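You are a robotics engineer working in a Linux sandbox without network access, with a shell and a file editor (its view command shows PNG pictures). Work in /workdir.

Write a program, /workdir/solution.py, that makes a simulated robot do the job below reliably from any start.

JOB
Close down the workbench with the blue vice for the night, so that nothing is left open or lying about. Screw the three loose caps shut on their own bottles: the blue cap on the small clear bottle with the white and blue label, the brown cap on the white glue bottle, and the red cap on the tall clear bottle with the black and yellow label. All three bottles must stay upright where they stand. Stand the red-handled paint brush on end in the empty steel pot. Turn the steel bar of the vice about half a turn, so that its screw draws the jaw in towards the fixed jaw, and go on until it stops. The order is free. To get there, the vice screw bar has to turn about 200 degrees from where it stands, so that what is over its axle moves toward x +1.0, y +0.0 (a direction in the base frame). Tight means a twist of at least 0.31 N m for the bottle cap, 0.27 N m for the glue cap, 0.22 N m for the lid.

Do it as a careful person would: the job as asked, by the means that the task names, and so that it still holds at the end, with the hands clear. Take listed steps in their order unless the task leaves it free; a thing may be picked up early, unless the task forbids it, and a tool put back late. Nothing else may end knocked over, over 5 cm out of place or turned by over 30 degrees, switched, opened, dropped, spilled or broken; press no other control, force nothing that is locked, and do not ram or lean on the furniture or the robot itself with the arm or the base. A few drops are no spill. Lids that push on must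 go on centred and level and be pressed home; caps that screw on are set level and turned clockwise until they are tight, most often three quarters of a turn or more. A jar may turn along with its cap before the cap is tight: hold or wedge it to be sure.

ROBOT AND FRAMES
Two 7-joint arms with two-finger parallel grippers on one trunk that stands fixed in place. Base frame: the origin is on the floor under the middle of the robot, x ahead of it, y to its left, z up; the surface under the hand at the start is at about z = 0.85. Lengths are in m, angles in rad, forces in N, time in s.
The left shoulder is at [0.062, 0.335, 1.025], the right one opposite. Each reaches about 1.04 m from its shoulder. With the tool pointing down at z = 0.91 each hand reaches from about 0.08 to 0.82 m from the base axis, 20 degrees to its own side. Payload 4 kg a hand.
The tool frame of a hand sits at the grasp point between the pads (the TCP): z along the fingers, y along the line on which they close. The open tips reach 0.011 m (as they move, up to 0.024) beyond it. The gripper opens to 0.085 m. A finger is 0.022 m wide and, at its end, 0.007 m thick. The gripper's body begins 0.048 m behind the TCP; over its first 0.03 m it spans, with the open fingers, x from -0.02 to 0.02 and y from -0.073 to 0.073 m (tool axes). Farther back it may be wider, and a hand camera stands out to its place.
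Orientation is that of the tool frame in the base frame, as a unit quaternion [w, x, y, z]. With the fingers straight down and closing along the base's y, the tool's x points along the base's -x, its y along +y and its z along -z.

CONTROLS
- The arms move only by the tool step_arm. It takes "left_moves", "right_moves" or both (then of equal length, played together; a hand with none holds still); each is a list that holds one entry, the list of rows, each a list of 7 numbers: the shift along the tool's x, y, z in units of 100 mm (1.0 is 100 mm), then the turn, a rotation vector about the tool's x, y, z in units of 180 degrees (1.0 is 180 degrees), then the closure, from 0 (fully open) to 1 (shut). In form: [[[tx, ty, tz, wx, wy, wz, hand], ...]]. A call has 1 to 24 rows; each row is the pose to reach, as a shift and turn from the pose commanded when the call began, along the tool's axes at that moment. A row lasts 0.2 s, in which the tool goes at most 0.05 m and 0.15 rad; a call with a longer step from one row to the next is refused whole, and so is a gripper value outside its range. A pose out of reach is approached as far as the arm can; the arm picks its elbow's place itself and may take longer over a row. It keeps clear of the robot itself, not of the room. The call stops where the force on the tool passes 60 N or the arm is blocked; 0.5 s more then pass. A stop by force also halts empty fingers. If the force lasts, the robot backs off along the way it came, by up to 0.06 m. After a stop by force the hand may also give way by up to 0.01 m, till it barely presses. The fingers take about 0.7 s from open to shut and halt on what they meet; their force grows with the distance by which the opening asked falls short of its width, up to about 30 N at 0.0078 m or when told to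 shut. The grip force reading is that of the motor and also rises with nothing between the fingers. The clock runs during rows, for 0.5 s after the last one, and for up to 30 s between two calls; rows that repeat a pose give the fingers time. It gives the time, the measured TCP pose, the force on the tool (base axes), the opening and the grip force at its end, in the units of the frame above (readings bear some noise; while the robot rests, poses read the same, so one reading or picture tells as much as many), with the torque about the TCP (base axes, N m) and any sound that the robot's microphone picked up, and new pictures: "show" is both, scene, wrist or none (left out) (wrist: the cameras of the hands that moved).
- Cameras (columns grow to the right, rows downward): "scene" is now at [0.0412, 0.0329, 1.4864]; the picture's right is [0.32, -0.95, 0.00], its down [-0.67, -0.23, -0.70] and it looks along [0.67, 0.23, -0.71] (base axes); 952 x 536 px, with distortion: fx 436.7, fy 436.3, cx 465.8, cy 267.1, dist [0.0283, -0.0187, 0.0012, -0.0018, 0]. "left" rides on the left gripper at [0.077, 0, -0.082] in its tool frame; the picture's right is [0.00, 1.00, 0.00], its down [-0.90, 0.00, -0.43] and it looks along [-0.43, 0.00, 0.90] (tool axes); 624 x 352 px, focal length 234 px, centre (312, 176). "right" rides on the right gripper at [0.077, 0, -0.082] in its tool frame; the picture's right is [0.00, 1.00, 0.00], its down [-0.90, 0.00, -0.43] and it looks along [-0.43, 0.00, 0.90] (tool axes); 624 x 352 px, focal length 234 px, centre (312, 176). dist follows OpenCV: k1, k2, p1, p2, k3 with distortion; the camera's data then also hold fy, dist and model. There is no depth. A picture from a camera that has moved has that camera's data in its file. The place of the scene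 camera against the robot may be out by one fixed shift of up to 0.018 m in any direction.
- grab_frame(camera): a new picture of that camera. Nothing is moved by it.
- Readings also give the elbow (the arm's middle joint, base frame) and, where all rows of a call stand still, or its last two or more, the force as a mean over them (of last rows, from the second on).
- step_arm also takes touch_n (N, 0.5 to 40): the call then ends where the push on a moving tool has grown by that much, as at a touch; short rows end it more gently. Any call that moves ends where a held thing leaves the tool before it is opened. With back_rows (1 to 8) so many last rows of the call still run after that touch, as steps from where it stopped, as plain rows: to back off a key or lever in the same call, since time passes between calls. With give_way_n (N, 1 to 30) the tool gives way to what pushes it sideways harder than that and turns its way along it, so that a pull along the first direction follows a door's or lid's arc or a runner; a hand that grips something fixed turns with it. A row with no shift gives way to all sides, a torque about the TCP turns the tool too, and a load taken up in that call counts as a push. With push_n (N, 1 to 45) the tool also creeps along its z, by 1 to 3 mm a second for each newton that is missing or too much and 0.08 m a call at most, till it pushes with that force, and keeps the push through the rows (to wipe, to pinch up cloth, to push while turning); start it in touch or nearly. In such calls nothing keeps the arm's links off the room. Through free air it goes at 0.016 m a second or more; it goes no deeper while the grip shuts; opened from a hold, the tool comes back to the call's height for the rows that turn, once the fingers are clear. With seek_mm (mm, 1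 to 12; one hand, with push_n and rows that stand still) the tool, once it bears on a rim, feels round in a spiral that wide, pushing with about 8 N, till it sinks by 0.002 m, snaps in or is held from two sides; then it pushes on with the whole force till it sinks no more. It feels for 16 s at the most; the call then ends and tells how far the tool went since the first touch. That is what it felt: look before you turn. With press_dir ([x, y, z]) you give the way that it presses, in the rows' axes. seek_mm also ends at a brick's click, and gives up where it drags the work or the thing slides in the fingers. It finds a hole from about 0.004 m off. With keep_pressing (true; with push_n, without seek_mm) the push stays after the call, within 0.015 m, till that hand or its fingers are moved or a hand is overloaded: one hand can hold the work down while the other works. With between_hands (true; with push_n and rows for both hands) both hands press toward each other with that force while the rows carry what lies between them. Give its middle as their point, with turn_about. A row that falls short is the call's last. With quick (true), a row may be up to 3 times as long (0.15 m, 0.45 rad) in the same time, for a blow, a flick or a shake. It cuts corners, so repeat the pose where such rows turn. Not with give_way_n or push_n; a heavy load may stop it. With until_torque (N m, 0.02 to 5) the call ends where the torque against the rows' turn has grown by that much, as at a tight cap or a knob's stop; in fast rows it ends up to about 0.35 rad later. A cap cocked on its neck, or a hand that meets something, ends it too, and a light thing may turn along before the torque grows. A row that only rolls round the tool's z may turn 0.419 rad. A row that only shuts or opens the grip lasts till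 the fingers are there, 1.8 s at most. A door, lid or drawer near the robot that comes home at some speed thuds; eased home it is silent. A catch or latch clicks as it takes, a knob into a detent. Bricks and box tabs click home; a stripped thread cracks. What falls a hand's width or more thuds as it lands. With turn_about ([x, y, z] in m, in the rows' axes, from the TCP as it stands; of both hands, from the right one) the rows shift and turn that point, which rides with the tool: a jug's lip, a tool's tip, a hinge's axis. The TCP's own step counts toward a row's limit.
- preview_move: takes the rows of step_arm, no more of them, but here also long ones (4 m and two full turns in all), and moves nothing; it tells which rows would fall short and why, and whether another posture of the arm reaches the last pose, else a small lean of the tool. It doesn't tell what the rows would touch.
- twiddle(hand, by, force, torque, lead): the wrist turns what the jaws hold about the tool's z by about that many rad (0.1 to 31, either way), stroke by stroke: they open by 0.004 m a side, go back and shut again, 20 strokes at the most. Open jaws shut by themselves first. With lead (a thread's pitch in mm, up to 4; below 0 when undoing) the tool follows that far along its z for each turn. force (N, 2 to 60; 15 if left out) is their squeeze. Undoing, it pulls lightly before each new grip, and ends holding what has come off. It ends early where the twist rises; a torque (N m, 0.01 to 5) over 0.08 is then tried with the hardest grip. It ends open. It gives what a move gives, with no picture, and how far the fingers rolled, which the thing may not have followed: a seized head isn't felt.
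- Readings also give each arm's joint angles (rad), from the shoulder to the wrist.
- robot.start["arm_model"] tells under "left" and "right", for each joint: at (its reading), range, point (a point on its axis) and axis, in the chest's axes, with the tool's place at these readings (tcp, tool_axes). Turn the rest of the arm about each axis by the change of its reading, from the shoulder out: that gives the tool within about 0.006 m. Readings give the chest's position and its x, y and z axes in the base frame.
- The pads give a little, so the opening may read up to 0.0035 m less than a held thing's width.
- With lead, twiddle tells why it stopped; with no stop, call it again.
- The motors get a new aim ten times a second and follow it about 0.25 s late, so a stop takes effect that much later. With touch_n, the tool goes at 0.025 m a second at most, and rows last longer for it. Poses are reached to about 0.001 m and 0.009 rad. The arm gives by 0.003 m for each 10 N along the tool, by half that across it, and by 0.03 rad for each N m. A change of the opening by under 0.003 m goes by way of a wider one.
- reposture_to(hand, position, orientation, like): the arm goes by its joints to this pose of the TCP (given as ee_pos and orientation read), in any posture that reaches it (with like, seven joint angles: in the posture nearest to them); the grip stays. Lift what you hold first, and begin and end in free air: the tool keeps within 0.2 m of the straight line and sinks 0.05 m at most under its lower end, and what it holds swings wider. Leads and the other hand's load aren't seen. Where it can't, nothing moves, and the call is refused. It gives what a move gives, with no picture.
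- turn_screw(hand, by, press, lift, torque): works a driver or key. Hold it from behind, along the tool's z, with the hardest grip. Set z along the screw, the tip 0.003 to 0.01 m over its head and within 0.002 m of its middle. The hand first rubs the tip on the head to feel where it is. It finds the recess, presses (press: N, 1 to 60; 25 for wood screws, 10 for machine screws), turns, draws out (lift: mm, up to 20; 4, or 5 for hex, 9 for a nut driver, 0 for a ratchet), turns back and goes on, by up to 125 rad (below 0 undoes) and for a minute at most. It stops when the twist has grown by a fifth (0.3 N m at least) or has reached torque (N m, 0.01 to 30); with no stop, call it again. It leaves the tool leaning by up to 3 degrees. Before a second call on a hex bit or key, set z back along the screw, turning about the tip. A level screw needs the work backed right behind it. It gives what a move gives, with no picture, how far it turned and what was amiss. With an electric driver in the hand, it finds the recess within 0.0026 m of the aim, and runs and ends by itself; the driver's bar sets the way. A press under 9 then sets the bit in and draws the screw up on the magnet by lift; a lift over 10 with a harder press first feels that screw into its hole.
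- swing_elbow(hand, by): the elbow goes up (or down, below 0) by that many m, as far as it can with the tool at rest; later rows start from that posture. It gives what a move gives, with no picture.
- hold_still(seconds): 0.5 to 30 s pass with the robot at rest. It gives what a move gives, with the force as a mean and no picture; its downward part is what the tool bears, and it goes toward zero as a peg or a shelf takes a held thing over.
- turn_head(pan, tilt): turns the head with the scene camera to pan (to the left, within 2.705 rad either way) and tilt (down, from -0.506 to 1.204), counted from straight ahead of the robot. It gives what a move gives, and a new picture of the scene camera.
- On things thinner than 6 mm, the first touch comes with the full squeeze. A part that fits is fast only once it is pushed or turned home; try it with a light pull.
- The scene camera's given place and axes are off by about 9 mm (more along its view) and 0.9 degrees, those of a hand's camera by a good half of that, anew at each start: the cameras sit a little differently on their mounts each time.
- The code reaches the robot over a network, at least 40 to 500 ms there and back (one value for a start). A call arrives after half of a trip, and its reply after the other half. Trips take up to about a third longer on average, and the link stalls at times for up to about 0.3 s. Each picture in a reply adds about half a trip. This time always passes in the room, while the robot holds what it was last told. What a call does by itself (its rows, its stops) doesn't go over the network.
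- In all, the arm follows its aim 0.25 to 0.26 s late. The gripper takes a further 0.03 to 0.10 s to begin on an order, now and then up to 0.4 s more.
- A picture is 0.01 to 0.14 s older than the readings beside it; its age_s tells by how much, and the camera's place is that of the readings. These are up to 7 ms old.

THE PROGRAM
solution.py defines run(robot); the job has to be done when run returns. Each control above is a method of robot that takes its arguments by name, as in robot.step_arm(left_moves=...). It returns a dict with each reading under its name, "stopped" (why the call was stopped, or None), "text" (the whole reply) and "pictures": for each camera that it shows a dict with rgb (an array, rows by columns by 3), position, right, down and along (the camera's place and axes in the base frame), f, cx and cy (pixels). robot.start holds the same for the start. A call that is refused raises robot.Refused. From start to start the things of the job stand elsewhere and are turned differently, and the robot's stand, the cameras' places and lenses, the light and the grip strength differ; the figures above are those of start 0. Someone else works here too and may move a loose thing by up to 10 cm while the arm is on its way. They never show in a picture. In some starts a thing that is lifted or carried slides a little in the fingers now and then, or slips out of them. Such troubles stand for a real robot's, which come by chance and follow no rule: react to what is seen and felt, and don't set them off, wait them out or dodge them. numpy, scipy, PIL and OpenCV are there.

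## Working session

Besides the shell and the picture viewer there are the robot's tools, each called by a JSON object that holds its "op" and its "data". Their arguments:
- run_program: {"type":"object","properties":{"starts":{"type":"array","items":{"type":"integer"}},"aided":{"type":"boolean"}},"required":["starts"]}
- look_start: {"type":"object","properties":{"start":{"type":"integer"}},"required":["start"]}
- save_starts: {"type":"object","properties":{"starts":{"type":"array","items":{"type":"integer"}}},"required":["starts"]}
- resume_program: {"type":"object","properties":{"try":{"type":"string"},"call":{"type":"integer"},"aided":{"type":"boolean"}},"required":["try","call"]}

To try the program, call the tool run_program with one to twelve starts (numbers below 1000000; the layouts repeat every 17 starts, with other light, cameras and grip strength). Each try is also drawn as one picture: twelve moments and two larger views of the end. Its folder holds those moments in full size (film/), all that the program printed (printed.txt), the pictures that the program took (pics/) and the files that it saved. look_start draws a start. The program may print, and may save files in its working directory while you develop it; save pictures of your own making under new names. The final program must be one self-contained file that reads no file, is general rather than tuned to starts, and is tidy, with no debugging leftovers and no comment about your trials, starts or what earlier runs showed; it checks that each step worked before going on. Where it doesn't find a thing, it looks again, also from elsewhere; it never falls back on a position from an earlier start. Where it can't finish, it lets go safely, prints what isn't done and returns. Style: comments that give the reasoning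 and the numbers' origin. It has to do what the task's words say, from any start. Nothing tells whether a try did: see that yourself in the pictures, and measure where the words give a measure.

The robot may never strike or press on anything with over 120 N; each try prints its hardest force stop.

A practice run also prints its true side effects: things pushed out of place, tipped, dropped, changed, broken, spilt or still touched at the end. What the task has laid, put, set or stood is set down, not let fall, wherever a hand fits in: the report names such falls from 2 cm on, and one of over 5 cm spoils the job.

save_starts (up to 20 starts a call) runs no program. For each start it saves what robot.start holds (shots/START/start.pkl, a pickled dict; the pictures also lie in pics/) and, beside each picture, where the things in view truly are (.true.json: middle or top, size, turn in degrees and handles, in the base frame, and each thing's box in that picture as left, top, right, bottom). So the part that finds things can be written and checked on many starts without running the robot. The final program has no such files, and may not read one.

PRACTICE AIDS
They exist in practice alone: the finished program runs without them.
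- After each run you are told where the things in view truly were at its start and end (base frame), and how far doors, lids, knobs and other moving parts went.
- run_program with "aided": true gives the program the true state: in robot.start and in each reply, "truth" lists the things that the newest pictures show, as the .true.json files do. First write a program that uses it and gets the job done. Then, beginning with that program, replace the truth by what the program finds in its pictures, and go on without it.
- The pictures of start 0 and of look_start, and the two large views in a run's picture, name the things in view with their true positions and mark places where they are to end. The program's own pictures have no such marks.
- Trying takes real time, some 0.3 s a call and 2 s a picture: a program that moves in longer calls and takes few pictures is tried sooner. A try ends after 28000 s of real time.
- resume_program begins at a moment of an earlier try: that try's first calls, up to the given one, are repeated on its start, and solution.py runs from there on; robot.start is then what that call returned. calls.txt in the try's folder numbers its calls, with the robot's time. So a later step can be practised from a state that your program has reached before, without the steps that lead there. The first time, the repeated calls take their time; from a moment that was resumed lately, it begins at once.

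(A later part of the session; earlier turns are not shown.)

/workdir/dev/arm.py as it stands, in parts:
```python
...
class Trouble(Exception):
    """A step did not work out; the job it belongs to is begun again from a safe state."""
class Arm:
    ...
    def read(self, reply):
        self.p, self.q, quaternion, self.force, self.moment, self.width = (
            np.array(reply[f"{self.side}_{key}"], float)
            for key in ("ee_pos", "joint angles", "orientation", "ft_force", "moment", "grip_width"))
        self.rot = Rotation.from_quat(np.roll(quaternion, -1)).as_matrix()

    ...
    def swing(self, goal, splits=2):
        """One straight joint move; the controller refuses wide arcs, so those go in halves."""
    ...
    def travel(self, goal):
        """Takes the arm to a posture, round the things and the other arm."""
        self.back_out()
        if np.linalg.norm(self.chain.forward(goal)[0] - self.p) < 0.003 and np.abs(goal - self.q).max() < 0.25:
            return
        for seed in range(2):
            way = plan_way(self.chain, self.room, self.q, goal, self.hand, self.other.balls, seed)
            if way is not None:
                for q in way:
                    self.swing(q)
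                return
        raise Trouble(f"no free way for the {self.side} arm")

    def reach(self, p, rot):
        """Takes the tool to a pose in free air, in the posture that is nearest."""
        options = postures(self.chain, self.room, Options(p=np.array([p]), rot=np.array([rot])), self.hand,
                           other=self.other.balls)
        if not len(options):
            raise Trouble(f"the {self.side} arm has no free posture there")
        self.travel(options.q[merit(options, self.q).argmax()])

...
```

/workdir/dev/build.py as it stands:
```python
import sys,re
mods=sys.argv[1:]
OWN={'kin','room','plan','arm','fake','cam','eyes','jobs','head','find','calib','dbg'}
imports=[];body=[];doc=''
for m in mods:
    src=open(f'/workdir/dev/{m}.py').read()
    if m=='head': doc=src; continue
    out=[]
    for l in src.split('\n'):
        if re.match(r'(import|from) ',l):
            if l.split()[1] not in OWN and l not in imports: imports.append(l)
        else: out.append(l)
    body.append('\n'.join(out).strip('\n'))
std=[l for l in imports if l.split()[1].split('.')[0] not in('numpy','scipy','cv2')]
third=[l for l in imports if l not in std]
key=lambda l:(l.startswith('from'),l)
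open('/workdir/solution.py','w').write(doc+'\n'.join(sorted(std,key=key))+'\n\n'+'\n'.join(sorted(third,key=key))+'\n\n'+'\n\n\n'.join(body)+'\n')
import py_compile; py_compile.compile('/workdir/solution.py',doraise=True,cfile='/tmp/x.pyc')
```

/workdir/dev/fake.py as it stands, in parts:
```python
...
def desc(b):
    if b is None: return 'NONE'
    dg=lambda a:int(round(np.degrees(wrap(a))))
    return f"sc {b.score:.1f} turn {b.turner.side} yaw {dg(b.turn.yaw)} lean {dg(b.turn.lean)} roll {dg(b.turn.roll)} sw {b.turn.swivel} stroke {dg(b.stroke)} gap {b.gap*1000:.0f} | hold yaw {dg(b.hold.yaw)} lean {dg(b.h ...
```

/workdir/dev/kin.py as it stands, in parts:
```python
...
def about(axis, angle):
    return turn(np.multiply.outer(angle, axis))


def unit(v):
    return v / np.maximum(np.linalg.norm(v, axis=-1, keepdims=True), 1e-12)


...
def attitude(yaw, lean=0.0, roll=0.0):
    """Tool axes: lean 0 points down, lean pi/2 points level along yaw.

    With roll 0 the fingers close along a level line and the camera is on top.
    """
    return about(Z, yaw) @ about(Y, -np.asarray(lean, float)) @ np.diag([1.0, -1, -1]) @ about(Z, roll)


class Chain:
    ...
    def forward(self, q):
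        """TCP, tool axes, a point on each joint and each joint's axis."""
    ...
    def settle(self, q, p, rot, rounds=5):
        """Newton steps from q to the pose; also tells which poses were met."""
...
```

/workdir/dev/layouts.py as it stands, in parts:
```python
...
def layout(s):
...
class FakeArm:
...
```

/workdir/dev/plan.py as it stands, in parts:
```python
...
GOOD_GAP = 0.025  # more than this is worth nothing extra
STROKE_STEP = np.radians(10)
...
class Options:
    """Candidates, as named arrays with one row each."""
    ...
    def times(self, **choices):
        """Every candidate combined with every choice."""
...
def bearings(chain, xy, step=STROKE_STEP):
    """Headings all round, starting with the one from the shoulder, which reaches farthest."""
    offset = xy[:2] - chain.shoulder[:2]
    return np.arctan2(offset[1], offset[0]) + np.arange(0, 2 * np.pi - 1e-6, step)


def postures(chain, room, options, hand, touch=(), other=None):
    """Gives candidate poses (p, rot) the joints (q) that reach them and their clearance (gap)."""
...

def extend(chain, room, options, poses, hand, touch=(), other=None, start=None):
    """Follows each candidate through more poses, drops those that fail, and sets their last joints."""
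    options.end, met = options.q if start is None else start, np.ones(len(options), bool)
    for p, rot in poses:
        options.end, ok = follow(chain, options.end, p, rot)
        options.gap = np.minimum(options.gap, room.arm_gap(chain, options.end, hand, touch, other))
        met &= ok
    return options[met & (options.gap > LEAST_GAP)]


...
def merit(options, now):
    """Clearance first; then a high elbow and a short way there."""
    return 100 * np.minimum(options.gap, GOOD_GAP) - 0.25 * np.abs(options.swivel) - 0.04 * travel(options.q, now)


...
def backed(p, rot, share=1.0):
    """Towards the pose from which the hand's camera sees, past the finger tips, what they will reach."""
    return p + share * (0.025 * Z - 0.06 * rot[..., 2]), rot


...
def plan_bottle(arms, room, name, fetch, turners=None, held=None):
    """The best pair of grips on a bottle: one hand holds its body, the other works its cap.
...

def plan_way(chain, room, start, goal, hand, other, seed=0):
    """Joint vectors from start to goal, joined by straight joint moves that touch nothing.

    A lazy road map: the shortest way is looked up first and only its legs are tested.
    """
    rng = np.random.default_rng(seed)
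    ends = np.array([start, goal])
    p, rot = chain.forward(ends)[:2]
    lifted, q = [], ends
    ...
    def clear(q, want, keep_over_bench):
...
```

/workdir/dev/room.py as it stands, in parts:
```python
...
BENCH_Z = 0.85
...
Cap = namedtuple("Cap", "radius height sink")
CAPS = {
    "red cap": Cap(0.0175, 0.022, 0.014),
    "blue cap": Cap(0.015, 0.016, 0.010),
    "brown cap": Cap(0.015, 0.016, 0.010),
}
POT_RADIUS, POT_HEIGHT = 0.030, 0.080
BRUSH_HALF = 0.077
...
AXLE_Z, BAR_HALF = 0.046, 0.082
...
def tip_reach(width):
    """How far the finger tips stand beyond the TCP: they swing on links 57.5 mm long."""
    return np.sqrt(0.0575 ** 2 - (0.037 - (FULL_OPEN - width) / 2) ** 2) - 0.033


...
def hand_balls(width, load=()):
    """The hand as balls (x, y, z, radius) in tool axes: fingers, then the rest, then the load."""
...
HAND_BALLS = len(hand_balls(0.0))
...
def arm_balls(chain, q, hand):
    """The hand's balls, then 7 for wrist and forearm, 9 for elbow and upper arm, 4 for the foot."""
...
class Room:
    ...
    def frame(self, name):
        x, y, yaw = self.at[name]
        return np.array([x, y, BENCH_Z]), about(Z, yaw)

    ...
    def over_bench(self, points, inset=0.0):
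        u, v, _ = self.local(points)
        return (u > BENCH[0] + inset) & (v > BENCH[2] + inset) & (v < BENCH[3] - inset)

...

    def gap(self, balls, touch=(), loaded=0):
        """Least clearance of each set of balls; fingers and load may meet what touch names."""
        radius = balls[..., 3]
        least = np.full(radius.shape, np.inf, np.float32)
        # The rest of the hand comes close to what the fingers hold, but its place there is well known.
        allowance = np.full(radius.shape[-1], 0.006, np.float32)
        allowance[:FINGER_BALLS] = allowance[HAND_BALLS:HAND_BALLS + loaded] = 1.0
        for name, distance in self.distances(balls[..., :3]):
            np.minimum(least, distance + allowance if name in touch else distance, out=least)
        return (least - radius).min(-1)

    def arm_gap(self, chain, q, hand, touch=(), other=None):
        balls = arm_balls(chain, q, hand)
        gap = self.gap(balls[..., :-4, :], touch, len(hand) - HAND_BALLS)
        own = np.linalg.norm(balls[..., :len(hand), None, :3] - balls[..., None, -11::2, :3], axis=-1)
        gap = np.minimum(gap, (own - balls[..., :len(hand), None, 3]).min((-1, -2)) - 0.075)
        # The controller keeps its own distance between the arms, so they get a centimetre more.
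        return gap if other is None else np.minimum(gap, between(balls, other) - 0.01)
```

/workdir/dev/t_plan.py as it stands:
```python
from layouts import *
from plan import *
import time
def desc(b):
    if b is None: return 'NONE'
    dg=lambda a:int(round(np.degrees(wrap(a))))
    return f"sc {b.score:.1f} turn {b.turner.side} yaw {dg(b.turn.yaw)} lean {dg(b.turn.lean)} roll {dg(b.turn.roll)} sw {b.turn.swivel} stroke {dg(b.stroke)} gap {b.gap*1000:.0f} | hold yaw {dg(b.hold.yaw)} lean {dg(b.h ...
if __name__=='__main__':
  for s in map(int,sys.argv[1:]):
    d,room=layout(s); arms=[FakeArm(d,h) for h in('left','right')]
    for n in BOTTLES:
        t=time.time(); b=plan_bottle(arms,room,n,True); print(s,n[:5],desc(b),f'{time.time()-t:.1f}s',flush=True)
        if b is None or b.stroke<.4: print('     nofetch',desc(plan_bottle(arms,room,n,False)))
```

```bash
cd /workdir; cut -c1-200 runs/007_start0/printed.txt | head -130
```

```text
survey {'small bottle': array([0.608, 0.326]), 'glue bottle': array([0.333, 0.087]), 'tall bottle': array([0.878, 0.257]), 'brush': array([ 0.568, -0.082, -2.618]), 'pot': array([ 0.887, -0.064]), 'vi
tall bottle sc 5.6 turn left yaw 35 lean 55 roll 0 sw 0.9 stroke 50 gap 35 | hold yaw 36 lean 76 roll 0 h 0.07 in 0.007 sw 0.0 gap 25
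look left t 61.7 p [0.6683 0.0458 0.934 ] F [-0.1 -0.3  1.1] M [ 0.02 -0.02 -0.04] w 0.0533 stop: 
[ 0.0129 -0.001   0.0251 -0.002  -0.0207 -0.0115  0.0093]
at cap left t 68.3 p [0.7134 0.0649 0.8732] F [-0.2  0.4  0.4] M [0.02 0.01 0.01] w 0.0533 stop: 
[ 0.0001 -0.0004 -0.0011]
gripped left t 69.6 p [0.7133 0.065  0.873 ] F [ 0.3  0.6 -0.3] M [-0.01 -0.01  0.  ] w 0.0343 stop: 
   held red cap True [-0.0115  0.0001  0.0231] tilt 0
over left t 76.1 p [0.8284 0.2221 1.1812] F [ 0.   0.7 -0.6] M [0.01 0.03 0.04] w 0.0343 stop: 
   held red cap True [-0.0122 -0.0001  0.023 ] tilt 0
hold look right t 83.2 p [0.8029 0.2035 0.9427] F [0.  0.4 0.6] M [-0.04 -0.03 -0.02] w 0.0853 stop: 
holds right t 91.2 p [0.8723 0.2526 0.9222] F [ 0.8 -0.1 -0.3] M [-0.04  0.01  0.  ] w 0.0754 stop: 
   T {'name': 'sugar soap bottle', 'centre': [0.878, 0.257, 0.971], 'yaw': -116.0, 'tilt': 0, 'foot_top_z': [0.85, 1.093]}
   held red cap True [-0.0121 -0.0002  0.0232] tilt 0
down left t 98.7 p [0.8683 0.2489 1.1159] F [-0.3 -0.2  0.1] M [ 0.01 -0.01  0.02] w 0.0343 stop: stopped in row 6 (left hand): the force on the tool changed by as much
depth 0.00036268116891746693
seek left t 106.8 p [0.8706 0.2521 1.1011] F [-0.5 -0.3  0.5] M [-0.03  0.01 -0.01] w 0.0343 stop: stopped in row 4 (left hand): it sank and bears again, or is held from
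time_s: 106.8
left_ee_pos: [0.8706, 0.2521, 1.1011]
left_orientation: [-0.137, 0.848, 0.267, 0.436]
left_ft_force: [-0.5, -0.3, 0.5]
left_mean force: [-0.17, 0.04, 6.31]
left_moment: [-0.03, 0.01, -0.01]
left_grip_width: 0.0343
left_grip_force: 29.5
left_joint angles: [0.625, 0.988, 0.969, 0.714, -0
depth 0.015297752226418604
   T {'name': 'sugar soap bottle', 'centre': [0.879, 0.258, 0.972], 'yaw': -116.0, 'tilt': 1, 'foot_top_z': [0.85, 1.094]}
   T {'name': 'lid', 'centre': [0.88, 0.259, 1.089], 'yaw': -79.0, 'tilt': 1, 'foot_top_z': [1.077, 1.1]}
 right t 106.8 p [0.8728 0.2525 0.9225] F [ 0.1 -0.8  0.4] M [-0.02 -0.12 -0.01] w 0.0754 stop: stopped in row 4 (left hand): it sank and bears again, or is held from
10 ang -10.0 tw 0.033 hold -0.060 F [ 0.4 -0.1  0.2] z 1.0775 dxy [0.0009 0.0001] None
20 ang -19.8 tw 0.010 hold -0.016 F [ 0.8  1.2 -0.3] z 1.0775 dxy [ 0.0006 -0.0004] None
30 ang -30.2 tw 0.015 hold 0.010 F [ 0.3 -0.4  2. ] z 1.0773 dxy [ 0.0008 -0.0004] None
40 ang -40.1 tw 0.027 hold -0.031 F [-0.3 -0.6  1.9] z 1.0772 dxy [0.0011 0.0001] None
50 ang -49.9 tw 0.055 hold -0.065 F [-0.4 -0.4 -0.4] z 1.0771 dxy [ 0.001 -0.001] None
   T {'name': 'sugar soap bottle', 'centre': [0.879, 0.257, 0.972], 'yaw': -116.0, 'tilt': 1, 'foot_top_z': [0.85, 1.094]}
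   T {'name': 'lid', 'centre': [0.881, 0.258, 1.088], 'yaw': -129.0, 'tilt': 1, 'foot_top_z': [1.077, 1.099]}
regrip left t 122.2 p [0.871  0.2521 1.1016] F [-0.4 -1.   0.4] M [ 0.    0.01 -0.04] w 0.0344 stop: 
60 ang -10.5 tw 0.027 hold -0.050 F [ 0.2 -0.6  1.4] z 1.0779 dxy [ 0.0003 -0.0004] None
70 ang -20.3 tw 0.033 hold -0.056 F [ 0.5 -1.   2.9] z 1.0778 dxy [-0.     -0.0006] None
80 ang -30.1 tw 0.045 hold -0.004 F [ 0.2 -0.4  2.3] z 1.0779 dxy [ 0.0003 -0.0008] None
90 ang -40.1 tw 0.036 hold -0.041 F [ 0.7 -0.5  2.8] z 1.0778 dxy [-0.0002 -0.0011] None
100 ang -50.0 tw 0.015 hold -0.047 F [ 0.6 -0.5  1.3] z 1.0774 dxy [-0.0005 -0.0014] None
   T {'name': 'sugar soap bottle', 'centre': [0.879, 0.257, 0.972], 'yaw': -116.0, 'tilt': 0, 'foot_top_z': [0.85, 1.094]}
   T {'name': 'lid', 'centre': [0.88, 0.258, 1.088], 'yaw': -179.0, 'tilt': 0, 'foot_top_z': [1.076, 1.099]}
regrip left t 134.4 p [0.871  0.2517 1.1004] F [ 0.1 -0.2 -0.5] M [ 0.01  0.01 -0.04] w 0.0345 stop: 
110 ang -10.0 tw 0.025 hold -0.054 F [ 0.6 -0.2  0.7] z 1.0767 dxy [0.0002 0.0002] None
120 ang -19.7 tw 0.022 hold -0.026 F [ 1.7  0.3 -0.8] z 1.0766 dxy [-0.0003 -0.0001] None
130 ang -30.1 tw 0.049 hold -0.027 F [ 0.2 -0.8  0.3] z 1.0766 dxy [0.0002 0.0002] None
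140 ang -39.8 tw 0.021 hold -0.011 F [ 1.  -1.   0.6] z 1.0765 dxy [-0.0004  0.0003] None
150 ang -50.1 tw 0.076 hold -0.023 F [ 0.3 -2.4  0.1] z 1.0763 dxy [0.0001 0.0002] None
   T {'name': 'sugar soap bottle', 'centre': [0.879, 0.257, 0.972], 'yaw': -116.0, 'tilt': 0, 'foot_top_z': [0.85, 1.094]}
   T {'name': 'lid', 'centre': [0.88, 0.258, 1.087], 'yaw': 131.0, 'tilt': 0, 'foot_top_z': [1.076, 1.098]}
regrip left t 150.0 p [0.871  0.252  1.0997] F [-0.2  0.2  0.8] M [-0.02  0.02  0.01] w 0.0343 stop: 
160 ang -9.9 tw -0.034 hold 0.030 F [-0.5  0.1  0.6] z 1.0763 dxy [ 0.0003 -0.0001] None
170 ang -20.1 tw -0.022 hold -0.025 F [0.3 0.3 0.1] z 1.0765 dxy [0.0006 0.0001] None
180 ang -30.1 tw 0.018 hold -0.015 F [ 0.7 -0.6  1.5] z 1.0763 dxy [ 0.0002 -0.0009] None
190 ang -39.8 tw -0.000 hold 0.011 F [0.7 0.  1.8] z 1.0760 dxy [-0.0001 -0.0011] None
200 ang -49.9 tw 0.007 hold -0.060 F [0.3 0.2 1.7] z 1.0759 dxy [-0.0002 -0.001 ] None
   T {'name': 'sugar soap bottle', 'centre': [0.879, 0.257, 0.972], 'yaw': -116.0, 'tilt': 0, 'foot_top_z': [0.85, 1.093]}
   T {'name': 'lid', 'centre': [0.88, 0.258, 1.086], 'yaw': 82.0, 'tilt': 0, 'foot_top_z': [1.075, 1.098]}
regrip left t 163.4 p [0.8709 0.2518 1.0987] F [-0.4  0.1 -0.2] M [0.05 0.   0.02] w 0.0336 stop: 
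210 ang -10.1 tw 0.003 hold -0.029 F [ 0.  -0.3 -0.5] z 1.0753 dxy [0.     0.0007] None
220 ang -19.8 tw 0.034 hold -0.068 F [ 0.7 -0.2  0.4] z 1.0758 dxy [0.0005 0.0001] None
230 ang -29.8 tw 0.017 hold -0.024 F [ 0.9 -0.5  0.4] z 1.0751 dxy [ 0.0003 -0.0003] None
240 ang -39.8 tw 0.033 hold 0.007 F [ 1.3 -0.3  0. ] z 1.0754 dxy [-0.0001 -0.0008] None
250 ang -49.7 tw 0.115 hold -0.099 F [ 0.4 -1.4 -0.2] z 1.0753 dxy [ 0.0002 -0.0004] None
   T {'name': 'sugar soap bottle', 'centre': [0.879, 0.257, 0.972], 'yaw': -116.0, 'tilt': 0, 'foot_top_z': [0.85, 1.093]}
   T {'name': 'lid', 'centre': [0.88, 0.258, 1.086], 'yaw': 32.0, 'tilt': 0, 'foot_top_z': [1.075, 1.097]}
regrip left t 178.6 p [0.8712 0.2524 1.1   ] F [ 0.1 -0.6 -0.2] M [-0.01  0.03 -0.04] w 0.0344 stop: 
260 ang -9.6 tw 0.304 hold -0.306 F [ 0.4 -1.1  1.3] z 1.0767 dxy [-0.      0.0003] None
   T {'name': 'sugar soap bottle', 'centre': [0.879, 0.258, 0.972], 'yaw': -117.0, 'tilt': 1, 'foot_top_z': [0.85, 1.094]}
   T {'name': 'lid', 'centre': [0.879, 0.259, 1.086], 'yaw': 23.0, 'tilt': 1, 'foot_top_z': [1.075, 1.097]}
270 ang -19.4 tw 0.389 hold -0.343 F [ 1.1 -1.4  1.6] z 1.0766 dxy [ 0.0007 -0.0005] None
   T {'name': 'sugar soap bottle', 'centre': [0.88, 0.257, 0.972], 'yaw': -117.0, 'tilt': 1, 'foot_top_z': [0.85, 1.094]}
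   T {'name': 'lid', 'centre': [0.88, 0.258, 1.086], 'yaw': 13.0, 'tilt': 1, 'foot_top_z': [1.075, 1.097]}
280 ang -28.9 tw 0.795 hold -0.751 F [ 2.3 -2.   4.3] z 1.0767 dxy [0.0005 0.0001] None
   T {'name': 'sugar soap bottle', 'centre': [0.879, 0.257, 0.972], 'yaw': -118.0, 'tilt': 1, 'foot_top_z': [0.85, 1.094]}
   T {'name': 'lid', 'centre': [0.878, 0.259, 1.086], 'yaw': 10.0, 'tilt': 1, 'foot_top_z': [1.075, 1.097]}
   T {'name': 'sugar soap bottle', 'centre': [0.879, 0.257, 0.972], 'yaw': -116.0, 'tilt': 1, 'foot_top_z': [0.85, 1.094]}
   T {'name': 'lid', 'centre': [0.88, 0.258, 1.086], 'yaw': 11.0, 'tilt': 1, 'foot_top_z': [1.075, 1.097]}
   T {'name': 'sugar soap bottle', 'centre': [0.878, 0.257, 0.971], 'yaw': -116.0, 'tilt': 0, 'foot_top_z': [0.85, 1.093]}
   T {'name': 'lid', 'centre': [0.878, 0.257, 1.085], 'yaw': 11.0, 'tilt': 0, 'foot_top_z': [1.074, 1.096]}
small bottle sc 7.1 turn left yaw -30 lean 0 roll 0 sw 0.0 stroke 100 gap 27 | hold yaw 100 lean 87 roll 0 h 0.078 in 0.016 sw 0.0 gap 22
look left t 213.1 p [0.634  0.0699 0.9601] F [ 0.2 -0.9  0. ] M [ 0.   -0.02  0.02] w 0.0481 stop: 
[-0.0117  0.0034 -0.0346 -0.0048  0.0272  0.0039 -0.013 ]
at cap left t 220.2 p [0.6337 0.07   0.8755] F [-0.7 -0.4  0. ] M [0.   0.01 0.04] w 0.0479 stop: 
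[-0.0003  0.     -0.0002]
gripped left t 221.6 p [0.6336 0.0705 0.875 ] F [ 1.2 -1.2  0.4] M [0.   0.   0.02] w 0.0293 stop: 
   held blue cap True [0.0009 0.0003 0.0249] tilt 0
over left t 226.6 p [0.6084 0.3254 1.1143] F [ 0.3 -0.6  0. ] M [ 0.   -0.02  0.01] w 0.0293 stop: 
   held blue cap True [ 0.0007 -0.      0.0253] tilt 0
hold look right t 234.4 p [0.6223 0.245  0.9325] F [-0.2  0.7  0.1] M [-0.02  0.01  0.  ] w 0.0851 stop: 
holds right t 242.1 p [0.6087 0.3224 0.9276] F [-0.8 -0.5 -0.9] M [ 0.02 -0.01  0.04] w 0.0555 stop: 
   T {'name': 'alcohol bottle', 'centre': [0.608, 0.326, 0.924], 'yaw': -96.0, 'tilt': 0, 'foot_top_z': [0.85, 0.998]}
   held blue cap True [0.0009 0.0003 0.0247] tilt 0
down left t 246.5 p [0.6084 0.327  1.023 ] F [-0.3 -0.6  0.2] M [ 0.02 -0.01  0.01] w 0.0293 stop: stopped in row 5 (left hand): the force on the tool changed by as much
depth -0.0002970395460871744
seek left t 264.4 p [0.6056 0.3293 1.0134] F [-3.  -1.9  9.9] M [-0.12  0.1   0.07] w 0.0293 stop: 
time_s: 264.4
left_ee_pos: [0.6056, 0.3293, 1.0134]
left_orientation: [0.003, 0.964, -0.267, 0.001]
left_ft_force: [-3.0, -1.9, 9.9]
left_mean force: [-0.36, -0.74, 7.61]
left_moment: [-0.12, 0.1, 0.07]
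left_grip_width: 0.0293
left_grip_force: 30.3
left_joint angles: [-0.012, 0.595, -0.016, 1.138, 0
depth 0.009295709807320751
   T {'name': 'alcohol bottle', 'centre': [0.606, 0.328, 0.924], 'yaw': -95.0, 'tilt': 0, 'foot_top_z': [0.85, 0.998]}
   T {'name': 'bottle cap', 'centre': [0.606, 0.329, 0.997], 'yaw': -52.0, 'tilt': 0, 'foot_top_z': [0.988, 1.005]}
 right t 264.4 p [0.607  0.3243 0.9275] F [0.3 3.2 0.5] M [0.23 0.25 0.03] w 0.0555 stop: 
10 ang -10.3 tw 0.013 hold -0.003 F [-3.3 -2.2  7.8] z 0.9886 dxy [ 0.     -0.0003] None
20 ang -20.0 tw 0.042 hold 0.038 F [-4.3 -3.8  8.6] z 0.9884 dxy [ 0.0005 -0.0003] None
30 ang -30.2 tw 0.021 hold -0.008 F [-2.7 -2.5  8.5] z 0.9883 dxy [ 0.0005 -0.0004] None
40 ang -40.1 tw -0.018 hold 0.037 F [-2.  -1.   7.3] z 0.9882 dxy [ 0.0004 -0.0001] None
50 ang -50.1 tw 0.010 hold -0.033 F [-1.3 -1.7  5.8] z 0.9880 dxy [ 0.0001 -0.0005] None
60 ang -60.2 tw 0.019 hold -0.014 F [-1.  -2.3  8.8] z 0.9879 dxy [ 0.0002 -0.0005] None
70 ang -70.1 tw 0.008 hold 0.006 F [-0.1 -1.8  8.3] z 0.9879 dxy [ 0.0004 -0.0006] None
80 ang -79.8 tw 0.019 hold 0.029 F [ 0.  -1.1  7.4] z 0.9878 dxy [ 0.0004 -0.0007] None
90 ang -89.7 tw -0.002 hold 0.008 F [-1.7 -1.6  6.9] z 0.9877 dxy [ 0.0005 -0.0008] None
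100 ang -100.0 tw 0.008 hold -0.018 F [-1.8 -1.1  8.5] z 0.9874 dxy [ 0.0003 -0.001 ] None
   T {'name': 'alcohol bottle', 'centre': [0.608, 0.326, 0.924], 'yaw': -95.0, 'tilt': 1, 'foot_top_z': [0.85, 0.999]}
   T {'name': 'bottle cap', 'centre': [0.608, 0.326, 0.996], 'yaw': -152.0, 'tilt': 1, 'foot_top_z': [0.987, 1.004]}
regrip left t 287.8 p [0.6053 0.3283 1.0065] F [ 0.2 -0.7  0.7] M [-0.01  0.04 -0.03] w 0.029 stop: 
110 ang -10.0 tw -0.060 hold -0.008 F [-0.2  0.   0. ] z 0.9818 dxy [0.0002 0.0004] None
120 ang -20.1 tw 0.010 hold -0.046 F [ 0.3  0.3 -0.2] z 0.9816 dxy [0.0004 0.0004] None
130 ang -29.8 tw 0.009 hold 0.003 F [0.8 0.6 0.4] z 0.9814 dxy [0.0007 0.0007] None
140 ang -39.9 tw -0.021 hold -0.044 F [1.7 1.7 0.4] z 0.9811 dxy [0.0008 0.0006] None
150 ang -50.1 tw 0.060 hold -0.052 F [2.4 1.8 0.3] z 0.9813 dxy [0.0014 0.0001] None
```

View /workdir/runs/007_start0/film.png

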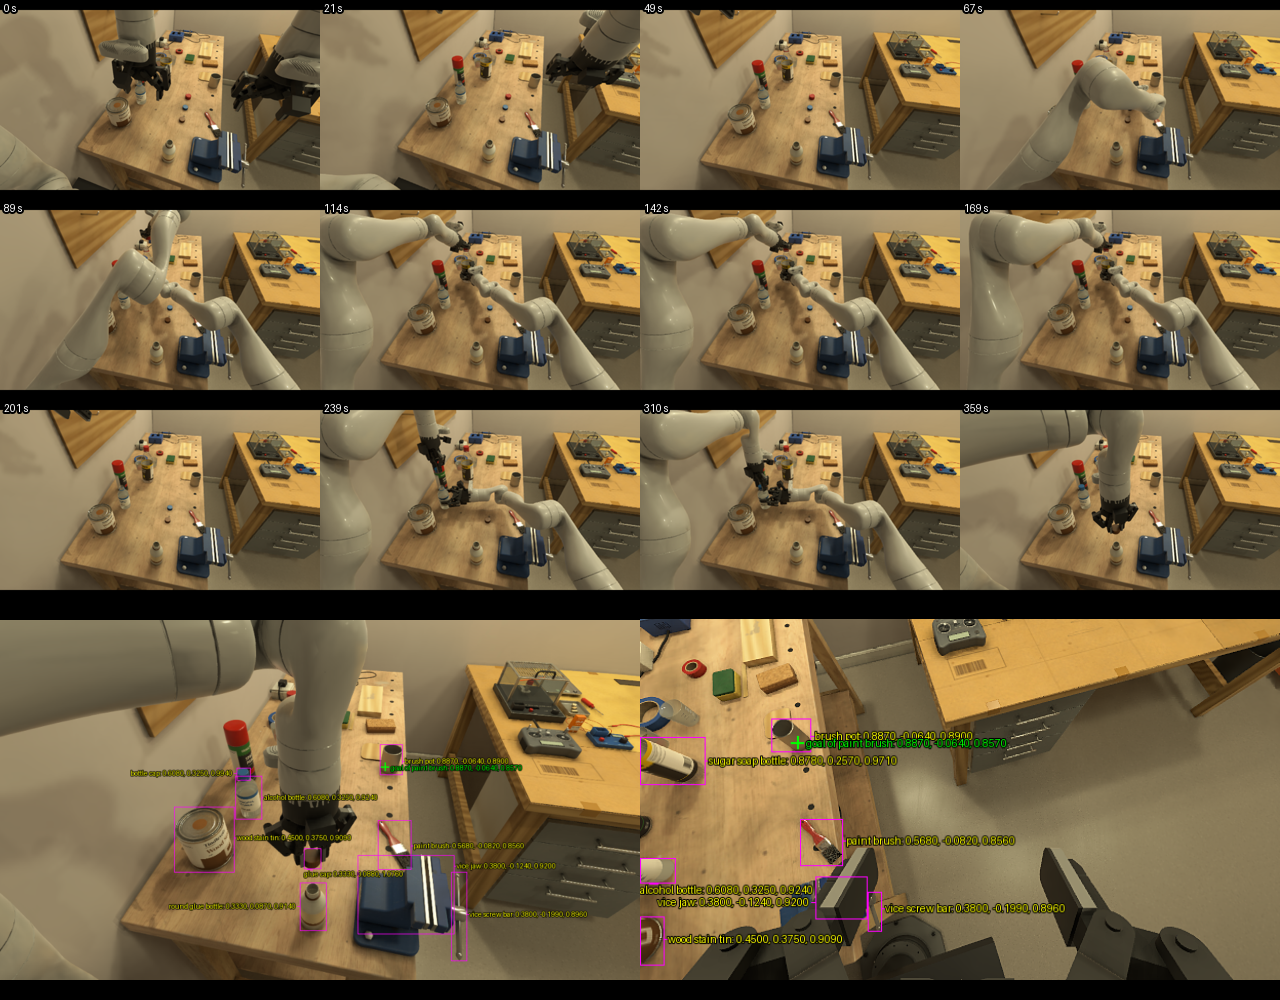

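```bash
cd /workdir/dev
cat > t1.py <<'E'
from t_plan import *
import glob
d,room=layout(0); arms=[FakeArm(d,h) for h in('left','right')]
F=sorted(glob.glob('../runs/007_start0/v*.pkl')); 
R=[pickle.load(open(f,'rb')) for f in F[-5:]]
print([r['tag'] for r in R])
for a in arms: a.q=np.array([0.15 if a.side == "left" else -0.3, -0.3, 0, 1.2, 0, 1.5, 0])
room.at.pop('red cap'); room.at.pop('blue cap')
b=plan_bottle(arms,room,'glue bottle',True); print(desc(b))
L,Rr=arms; L.q=np.array(R[-1]['reply']['left_joint angles'])
other=arm_balls(L.chain,L.q,hand_balls(.03)); h=hand_balls(.085)
print(b.hold.end,b.hold.q,room.arm_gap(Rr.chain,b.hold.end,h),room.arm_gap(Rr.chain,b.hold.end,h,other=other),room.arm_gap(Rr.chain,Rr.q,h,other=other))
print(Rr.chain.forward(b.hold.end)[2],L.chain.forward(L.q)[2])
for seed in range(3):
    t=time.time(); print(plan_way(Rr.chain,room,Rr.q,b.hold.end,h,other,seed),time.time()-t)
E
python3 t1.py
```

```text
['after', 'pin brown cap', 'held brown cap', 'pin glue bottle', 'held brown cap']
sc 6.8 turn left yaw 28 lean 0 roll 0 sw 0.0 stroke 90 gap 25 | hold yaw -13 lean 65 roll -180 h 0.052 in 0.007 sw 0.45 gap 27
[ 1.367  0.921 -0.61   1.621  1.27   1.814  0.47 ] [ 1.245  0.945 -0.569  1.711  1.371  1.699  0.442] 0.027385812 0.027385812 0.10702965
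[[ 0.06  -0.33   0.897]
 [ 0.065 -0.331  1.025]
 [ 0.105 -0.168  1.152]
 [ 0.134 -0.005  1.282]
 [ 0.031  0.11   1.143]
 [-0.019  0.17   1.071]
 [ 0.129  0.135  1.   ]] [[0.06  0.33  0.897]
 [0.064 0.334 1.025]
 [0.088 0.321 1.234]
 [0.104 0.298 1.442]
 [0.255 0.156 1.416]
 [0.333 0.086 1.403]
 [0.333 0.087 1.236]]
None 6.098767042160034
None 6.433410406112671
None 4.905690670013428
```

```bash
cd /workdir/dev; python3 - <<'E'
s=open('plan.py').read()
a=s.index('def plan_way(')
s=s[:a]+'''def bar_track(angle):
    """Where (u, z from the axle) the shut finger tips are while they push a bar end at that angle.

    The tips are 14 mm thick and the bar 9 mm. On its way up the end is pushed by its ball, 20 mm above
    the tips; over the top the tips follow 60 mm from the axle; below level they go straight down,
    which keeps the knuckles off the hub.
    """
    cos, sin = np.cos(angle), np.sin(angle)
    if angle > np.pi / 2:
        return np.array([0.08 * cos - 0.012, 0.08 * sin - 0.02])
    if angle > 0:
        return np.array([0.06 * cos - 0.007 - 0.0045 * sin, 0.06 * sin + 0.0045 * cos])
    return np.array([0.053, (0.046 * sin + 0.0045) / cos])


BAR_SWEEP = np.radians([145, -48])  # one push takes an end from the first angle to the second


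def bar_pose(room, rot, angle, rise=0.0):
    origin, axes = room.frame("vice")
    u, z = bar_track(angle)
    return origin + axes @ (u, 0.0, AXLE_Z + z + rise) - tip_reach(0.0) * rot[..., 2], rot


def plan_vice(arms, room):
    """Hands that can push the bar round from above, leaning away from the jaws; best first."""
    found, hand = [], hand_balls(0.0)
    for arm in arms:
        options = Options().times(lean=np.radians([15, 22, 30]), roll=(0.0, np.pi), skew=(0.0, -0.25, 0.25))
        options.rot = attitude(room.at["vice"][2] + np.pi / 2 + options.skew, options.lean, options.roll)
        options.p = bar_pose(room, options.rot, BAR_SWEEP[0], 0.09)[0]
        options = postures(arm.chain, room, options, hand)
        way = [bar_pose(room, options.rot, angle) for angle in np.linspace(*BAR_SWEEP, 12)]
        options = extend(arm.chain, room, options, way, hand, ignore=("bar",))
        worth = merit(options, arm.q) - np.abs(options.skew) - np.abs(options.lean - 0.38)
        found += [(worth[k], arm, options[k]) for k in range(len(options))]
    return [entry[1:] for entry in sorted(found, key=lambda entry: -entry[0])]


BRUSH_GRIP = -0.05  # along the brush from its middle: the thick part of the handle
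BRUSH_PLAY = 0.042  # the fingers' opening round a handle 19 mm wide


def brush_pose(room, rot, lean):
    """TCP position on the lying brush's handle, the pads' lowest corner 2 mm over the bench."""
    origin, axes = room.frame("brush")
    height = 0.002 + 0.011 * np.abs(np.sin(lean))
    tips = origin + np.multiply.outer(BRUSH_GRIP + 0.009 * np.sin(lean), axes[:, 0]) + np.multiply.outer(height, Z)
    return tips - rot[..., 2] * tip_reach(0.017)


def brush_load(tip, along):
    """Balls for a held brush, from its bristles' end and its direction, both in tool axes."""
    return [(*tip - back * along, radius) for back, radius in
            ((0.012, 0.019), (0.034, 0.019), (0.056, 0.019), (0.08, 0.011), (0.1, 0.01), (0.12, 0.011), (0.145, 0.011))]


def pot_options(arm, room, tip, along, other=None):
    """Poses in which a brush held like that stands bristles down on the pot's floor."""
    xy = room.at["pot"]
    options = Options().times(yaw=bearings(arm.chain, xy, 1.5 * STROKE_STEP))
    level = unit(Z - along * along[2])  # the level part of the tool's z
    upright = np.array([level, np.cross(-along, level), -along])
    options.rot = about(Z, options.yaw) @ upright
    options.p = np.append(xy, BENCH_Z + 0.003) - options.rot @ tip
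    hand = hand_balls(BRUSH_PLAY)
    options = postures(arm.chain, room, options, hand, ("pot",), other)
    way = [(options.p - back * options.rot[:, :, 2], options.rot) for back in (0.04, 0.08)]
    options = extend(arm.chain, room, options, way, hand, ("pot",), other)
    way = [(options.p + rise * Z, options.rot) for rise in (0.03, 0.06, 0.09, POT_HEIGHT + 0.04)]
    options = extend(arm.chain, room, options, way, hand, ("pot",), other)
    return options[np.argsort(-merit(options, arm.q))]


def plan_brush(arms, room):
    """Grips on the lying brush from which the same hand can also stand it in the pot; best first."""
    found, hand, touch = [], hand_balls(BRUSH_PLAY), ("brush", "bench")
    origin, axes = room.frame("brush")
    for arm in arms:
        options = Options().times(lean=np.radians([-15, 0, 12, 24, 36, 48, 60]), roll=(0.0, np.pi))
        options.rot = attitude(room.at["brush"][2] + 0 * options.lean, options.lean, options.roll)
        options.p = brush_pose(room, options.rot, options.lean)
        options = postures(arm.chain, room, options, hand, touch)
        way = [backed(options.p, options.rot, share) for share in (0.4, 0.8, 1.2)]
        options = extend(arm.chain, room, options, way, hand, touch)
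        for lean, roll in set(zip(options.lean, options.roll)):
            picks = options[(options.lean == lean) & (options.roll == roll)]
            p, rot = picks.p[0], picks.rot[0]
            stands = pot_options(arm, room, (origin + axes @ (BRUSH_HALF, 0, 0.006) - p) @ rot, axes[:, 0] @ rot)
            if len(stands):
                onward = 100 * np.minimum(stands.gap, GOOD_GAP) - 0.08 * travel(picks.end[:, None], stands.end)
                # Upright pads hold more of the thin handle; with roll pi the camera ends on top and sees the pot.
                worth = merit(picks, arm.q) + onward.max(1) - 0.6 * abs(lean - 0.25) + 0.5 * (roll > 0)
                found.append((worth.max(), arm, picks[worth.argmax()]))
    return [entry[1:] for entry in sorted(found, key=lambda entry: -entry[0])]


class Way:
    """Finds straight joint moves between two postures that touch nothing (two trees, grown to meet)."""

    def __init__(self, chain, room, start, goal, hand, other):
        self.chain, self.room, self.hand, self.other = chain, room, hand, other
        self.ends = np.array([start, goal])
        self.end_gap = room.arm_gap(chain, self.ends, hand, other=other)
        self.rng = np.random.default_rng(0)

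    def free_share(self, a, b, want, over_bench):
        """How much of each leg from a to b is clear."""
        counts = (np.abs(b - a).max(-1) / max(want, 0.015)).astype(int) + 1
        leg = np.repeat(np.arange(len(a)), counts)
        share = (np.arange(len(leg)) + 1 - (np.cumsum(counts) - counts)[leg]) / counts[leg]
        q = a[leg] + share[:, None] * (b - a)[leg]
        # Near its ends a way cannot be clearer than they are.
        away = np.abs(q[:, None] - self.ends).max(-1)
        need = np.minimum(want, (self.end_gap - 0.003 + 0.04 * away).min(-1))
        ok = self.room.arm_gap(self.chain, q, self.hand, other=self.other) > need
        if over_bench:
            ok &= self.room.over_bench(self.chain.forward(q)[0], 0.03) | (away.min(-1) < 0.3)
        free = np.ones(len(a))
        np.minimum.at(free, leg[~ok], (share - 1 / counts[leg])[~ok])
        return free

    def grow(self, rounds, *demands):
        trees, parents = [[end] for end in self.ends], [[-1], [-1]]
        low, high = self.chain.limit.T + [[0.1], [-0.1]]
        for count in range(rounds):
            side = count % 2
            nodes, others = np.array(trees[side]), np.array(trees[1 - side])
            apart = np.linalg.norm(nodes[:, None] - others, axis=-1) * self.rng.uniform(1, 2, (len(nodes), len(others)))
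            near, far = np.unravel_index(np.argsort(apart, axis=None)[:3], apart.shape)
            # Most ways out of a tight place lead up, or back along the hand; the rest is chance.
            roots = self.rng.integers(0, len(nodes), 14)
            p, rot = self.chain.forward(nodes[roots[:6]])[:2]
            p = p + self.rng.uniform(0, 0.2, (6, 1)) * Z - self.rng.uniform(0, 0.08, (6, 1)) * rot[:, :, 2]
            lifted = self.chain.settle(nodes[roots[:6]], p, rot, rounds=3)[0]
            loose = nodes[roots[6:]] + self.rng.normal(0, 0.3, (8, 7)) + 0.15 * (self.ends[1 - side] - nodes[roots[6:]])
            roots = np.concatenate([near, roots])
            aims = np.vstack([others[far], np.clip(np.vstack([lifted, loose]), low, high)])
            free = self.free_share(nodes[roots], aims, *demands)
            for k, root in enumerate(roots):
                if k < len(near) and free[k] == 1:
                    halves = []
                    for tree, node in sorted([(side, root), (1 - side, far[k])]):
                        halves.append([])
                        while node >= 0:
                            halves[-1].append(trees[tree][node])
                            node = parents[tree][node]
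                    return np.array(halves[0][::-1] + halves[1])
                step = (aims[k] - nodes[root]) * (1 if free[k] == 1 else 0.8 * free[k])
                if np.abs(step).max() > 0.05:
                    trees[side].append(nodes[root] + step)
                    parents[side].append(root)
        return None

    def shorten(self, points, *demands):
        points = np.insert(points, range(1, len(points)), 0.5 * (points[1:] + points[:-1]), 0)
        cost = np.triu(travel(points[:, None], points) + 0.3 * np.linalg.norm(points[:, None] - points, axis=-1))
        passed = np.eye(len(points), k=1, dtype=bool)
        while True:
            before = dijkstra(cost, indices=0, return_predecessors=True)[1]
            way = [len(points) - 1]
            while way[0]:
                way.insert(0, before[way[0]])
            a, b = np.array(way[:-1]), np.array(way[1:])
            a, b = a[~passed[a, b]], b[~passed[a, b]]
            if not len(a):
                return points[way[1:]]
            passed[a, b] = self.free_share(points[a], points[b], *demands) == 1
            cost[a, b] *= passed[a, b]

    def find(self):
        """The postures to pass, or None. A load stays over the bench if it can, lest it fall to the floor."""
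        demands = [(0.03, True), (0.018, True)] * (len(self.hand) > HAND_BALLS)
        for demand in demands + [(0.03, False), (0.018, False), (0.008, False)]:
            points = self.grow(40, *demand)
            if points is not None:
                return self.shorten(points, *demand)
        return None
'''
s=s.replace('''def extend(chain, room, options, poses, hand, touch=(), other=None, start=None):
    """Follows each candidate through more poses, drops those that fail, and sets their last joints."""
    options.end, met = options.q if start is None else start, np.ones(len(options), bool)''','''def extend(chain, room, options, poses, hand, touch=(), other=None, ignore=()):
    """Follows each candidate through more poses, drops those that fail, and sets their last joints."""
    options.end, met = options.q, np.ones(len(options), bool)''')
s=s.replace("room.arm_gap(chain, options.end, hand, touch, other))","room.arm_gap(chain, options.end, hand, touch, other, ignore))")
open('plan.py','w').write(s)
s=open('room.py').read()
s=s.replace("def gap(self, balls, touch=(), loaded=0):","def gap(self, balls, touch=(), loaded=0, ignore=()):")
s=s.replace("            np.minimum(least, distance + allowance if name in touch else distance, out=least)","            if name not in ignore:\n                np.minimum(least, distance + allowance if name in touch else distance, out=least)")
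s=s.replace("def arm_gap(self, chain, q, hand, touch=(), other=None):","def arm_gap(self, chain, q, hand, touch=(), other=None, ignore=()):")
s=s.replace("touch, len(hand) - HAND_BALLS)\n        own","touch, len(hand) - HAND_BALLS, ignore)\n        own")
s=s.replace('Cap(0.0175, 0.022, 0.014)','Cap(0.0175, 0.022, 0.015)')
open('room.py','w').write(s)
s=open('arm.py').read()
a=s.index("        for seed in range(2):"); b=s.index("    def reach(")
s=s[:a]+'''        way = Way(self.chain, self.room, self.q, goal, self.hand, self.other.balls).find()
        if way is None:
            raise Trouble(f"no free way for the {self.side} arm")
        for q in way:
            self.swing(q)

'''+s[b:]
open('arm.py','w').write(s)
E
sed -i 's/for seed in range(3):/for seed in range(1):/; s/plan_way(Rr.chain,room,Rr.q,b.hold.end,h,other,seed)/Way(Rr.chain,room,Rr.q,b.hold.end,h,other).find()/' t1.py
cat >> t1.py <<'E'
q=np.tile(Rr.q,(500,1)); t=time.time()
for i in range(5): room.arm_gap(Rr.chain,q,h,other=other)
print('per cfg us',(time.time()-t)/2500*1e6); t=time.time()
for i in range(5): room.arm_gap(Rr.chain,q[:2],h,other=other)
print('overhead ms',(time.time()-t)/5*1e3)
for s in range(17):
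    d,room=layout(s); arms=[FakeArm(d,h) for h in('left','right')]
    for a in arms: a.q=np.array([0.15 if a.side == "left" else -0.3, -0.3, 0, 1.2, 0, 1.5, 0])
    for c in CAPS: room.at.pop(c)
    t=time.time(); v=plan_vice(arms,room); b=plan_brush(arms,room)
    f=lambda e:f"{e[0].side} lean {np.degrees(e[1].lean):.0f} roll {e[1].roll:.0f} sw {e[1].swivel} gap {e[1].gap*1000:.0f}"
    print(s,'vice',len(v),v and f(v[0])+f' skew {v[0][1].skew}','| brush',len(b),b and f(b[0]),round(time.time()-t,1))
E
python3 t1.py
```

```text
['after', 'pin brown cap', 'held brown cap', 'pin glue bottle', 'held brown cap']
sc 6.8 turn left yaw 28 lean 0 roll 0 sw 0.0 stroke 90 gap 25 | hold yaw -13 lean 65 roll -180 h 0.052 in 0.007 sw 0.45 gap 27
[ 1.367  0.921 -0.61   1.621  1.27   1.814  0.47 ] [ 1.245  0.945 -0.569  1.711  1.371  1.699  0.442] 0.027385812 0.027385812 0.10702965
[[ 0.06  -0.33   0.897]
 [ 0.065 -0.331  1.025]
 [ 0.105 -0.168  1.152]
 [ 0.134 -0.005  1.282]
 [ 0.031  0.11   1.143]
 [-0.019  0.17   1.071]
 [ 0.129  0.135  1.   ]] [[0.06  0.33  0.897]
 [0.064 0.334 1.025]
 [0.088 0.321 1.234]
 [0.104 0.298 1.442]
 [0.255 0.156 1.416]
 [0.333 0.086 1.403]
 [0.333 0.087 1.236]]
[[ 0.644  0.078 -0.703  1.953  0.581  1.651  1.152]
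 [ 1.128  0.693 -0.841  1.617  0.937  1.746  0.696]
 [ 1.367  0.921 -0.61   1.621  1.27   1.814  0.47 ]] 0.7923738956451416
per cfg us 43.884944915771484
overhead ms 1.1011123657226562
0 vice 74 right lean 22 roll 3 sw 0.0 gap 8 skew 0.0 | brush 5 right lean 0 roll 3 sw 0.0 gap 45 0.3
1 vice 72 right lean 22 roll 3 sw 0.0 gap 8 skew 0.0 | brush 2 left lean 0 roll 3 sw 0.0 gap 45 0.3
2 vice 73 right lean 22 roll 3 sw 0.0 gap 8 skew 0.0 | brush 6 right lean 0 roll 3 sw 0.0 gap 45 0.3
3 vice 72 right lean 22 roll 3 sw 0.0 gap 8 skew 0.0 | brush 9 left lean 12 roll 3 sw 0.0 gap 46 0.5
4 vice 73 right lean 22 roll 3 sw 0.0 gap 8 skew 0.0 | brush 0 [] 0.2
5 vice 99 right lean 22 roll 3 sw 0.0 gap 8 skew 0.0 | brush 0 [] 0.2
6 vice 86 left lean 22 roll 3 sw 0.0 gap 8 skew 0.0 | brush 6 left lean 12 roll 3 sw 0.0 gap 46 0.4
7 vice 73 right lean 22 roll 3 sw 0.0 gap 8 skew 0.0 | brush 5 right lean -15 roll 3 sw 0.0 gap 27 0.4
8 vice 58 left lean 22 roll 3 sw 0.0 gap 7 skew 0.0 | brush 8 right lean 12 roll 3 sw 0.0 gap 27 0.6
9 vice 74 right lean 22 roll 3 sw 0.0 gap 8 skew 0.0 | brush 18 right lean 12 roll 3 sw 0.0 gap 46 0.8
10 vice 86 left lean 22 roll 3 sw 0.0 gap 8 skew 0.0 | brush 5 left lean 12 roll 3 sw 0.0 gap 44 0.6
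11 vice 87 right lean 22 roll 3 sw 0.0 gap 8 skew 0.0 | brush 8 right lean 12 roll 3 sw 0.0 gap 7 0.8
12 vice 72 right lean 22 roll 3 sw 0.0 gap 8 skew 0.0 | brush 13 left lean 24 roll 3 sw 0.0 gap 31 1.1
13 vice 84 left lean 22 roll 3 sw 0.0 gap 8 skew 0.0 | brush 0 [] 0.2
14 vice 72 right lean 22 roll 3 sw 0.0 gap 8 skew 0.0 | brush 1 right lean -15 roll 3 sw 0.0 gap 46 0.3
15 vice 72 right lean 22 roll 3 sw 0.0 gap 8 skew 0.0 | brush 8 right lean 12 roll 3 sw 0.0 gap 42 0.6
16 vice 74 right lean 22 roll 3 sw 0.0 gap 8 skew 0.0 | brush 0 [] 0.1
```

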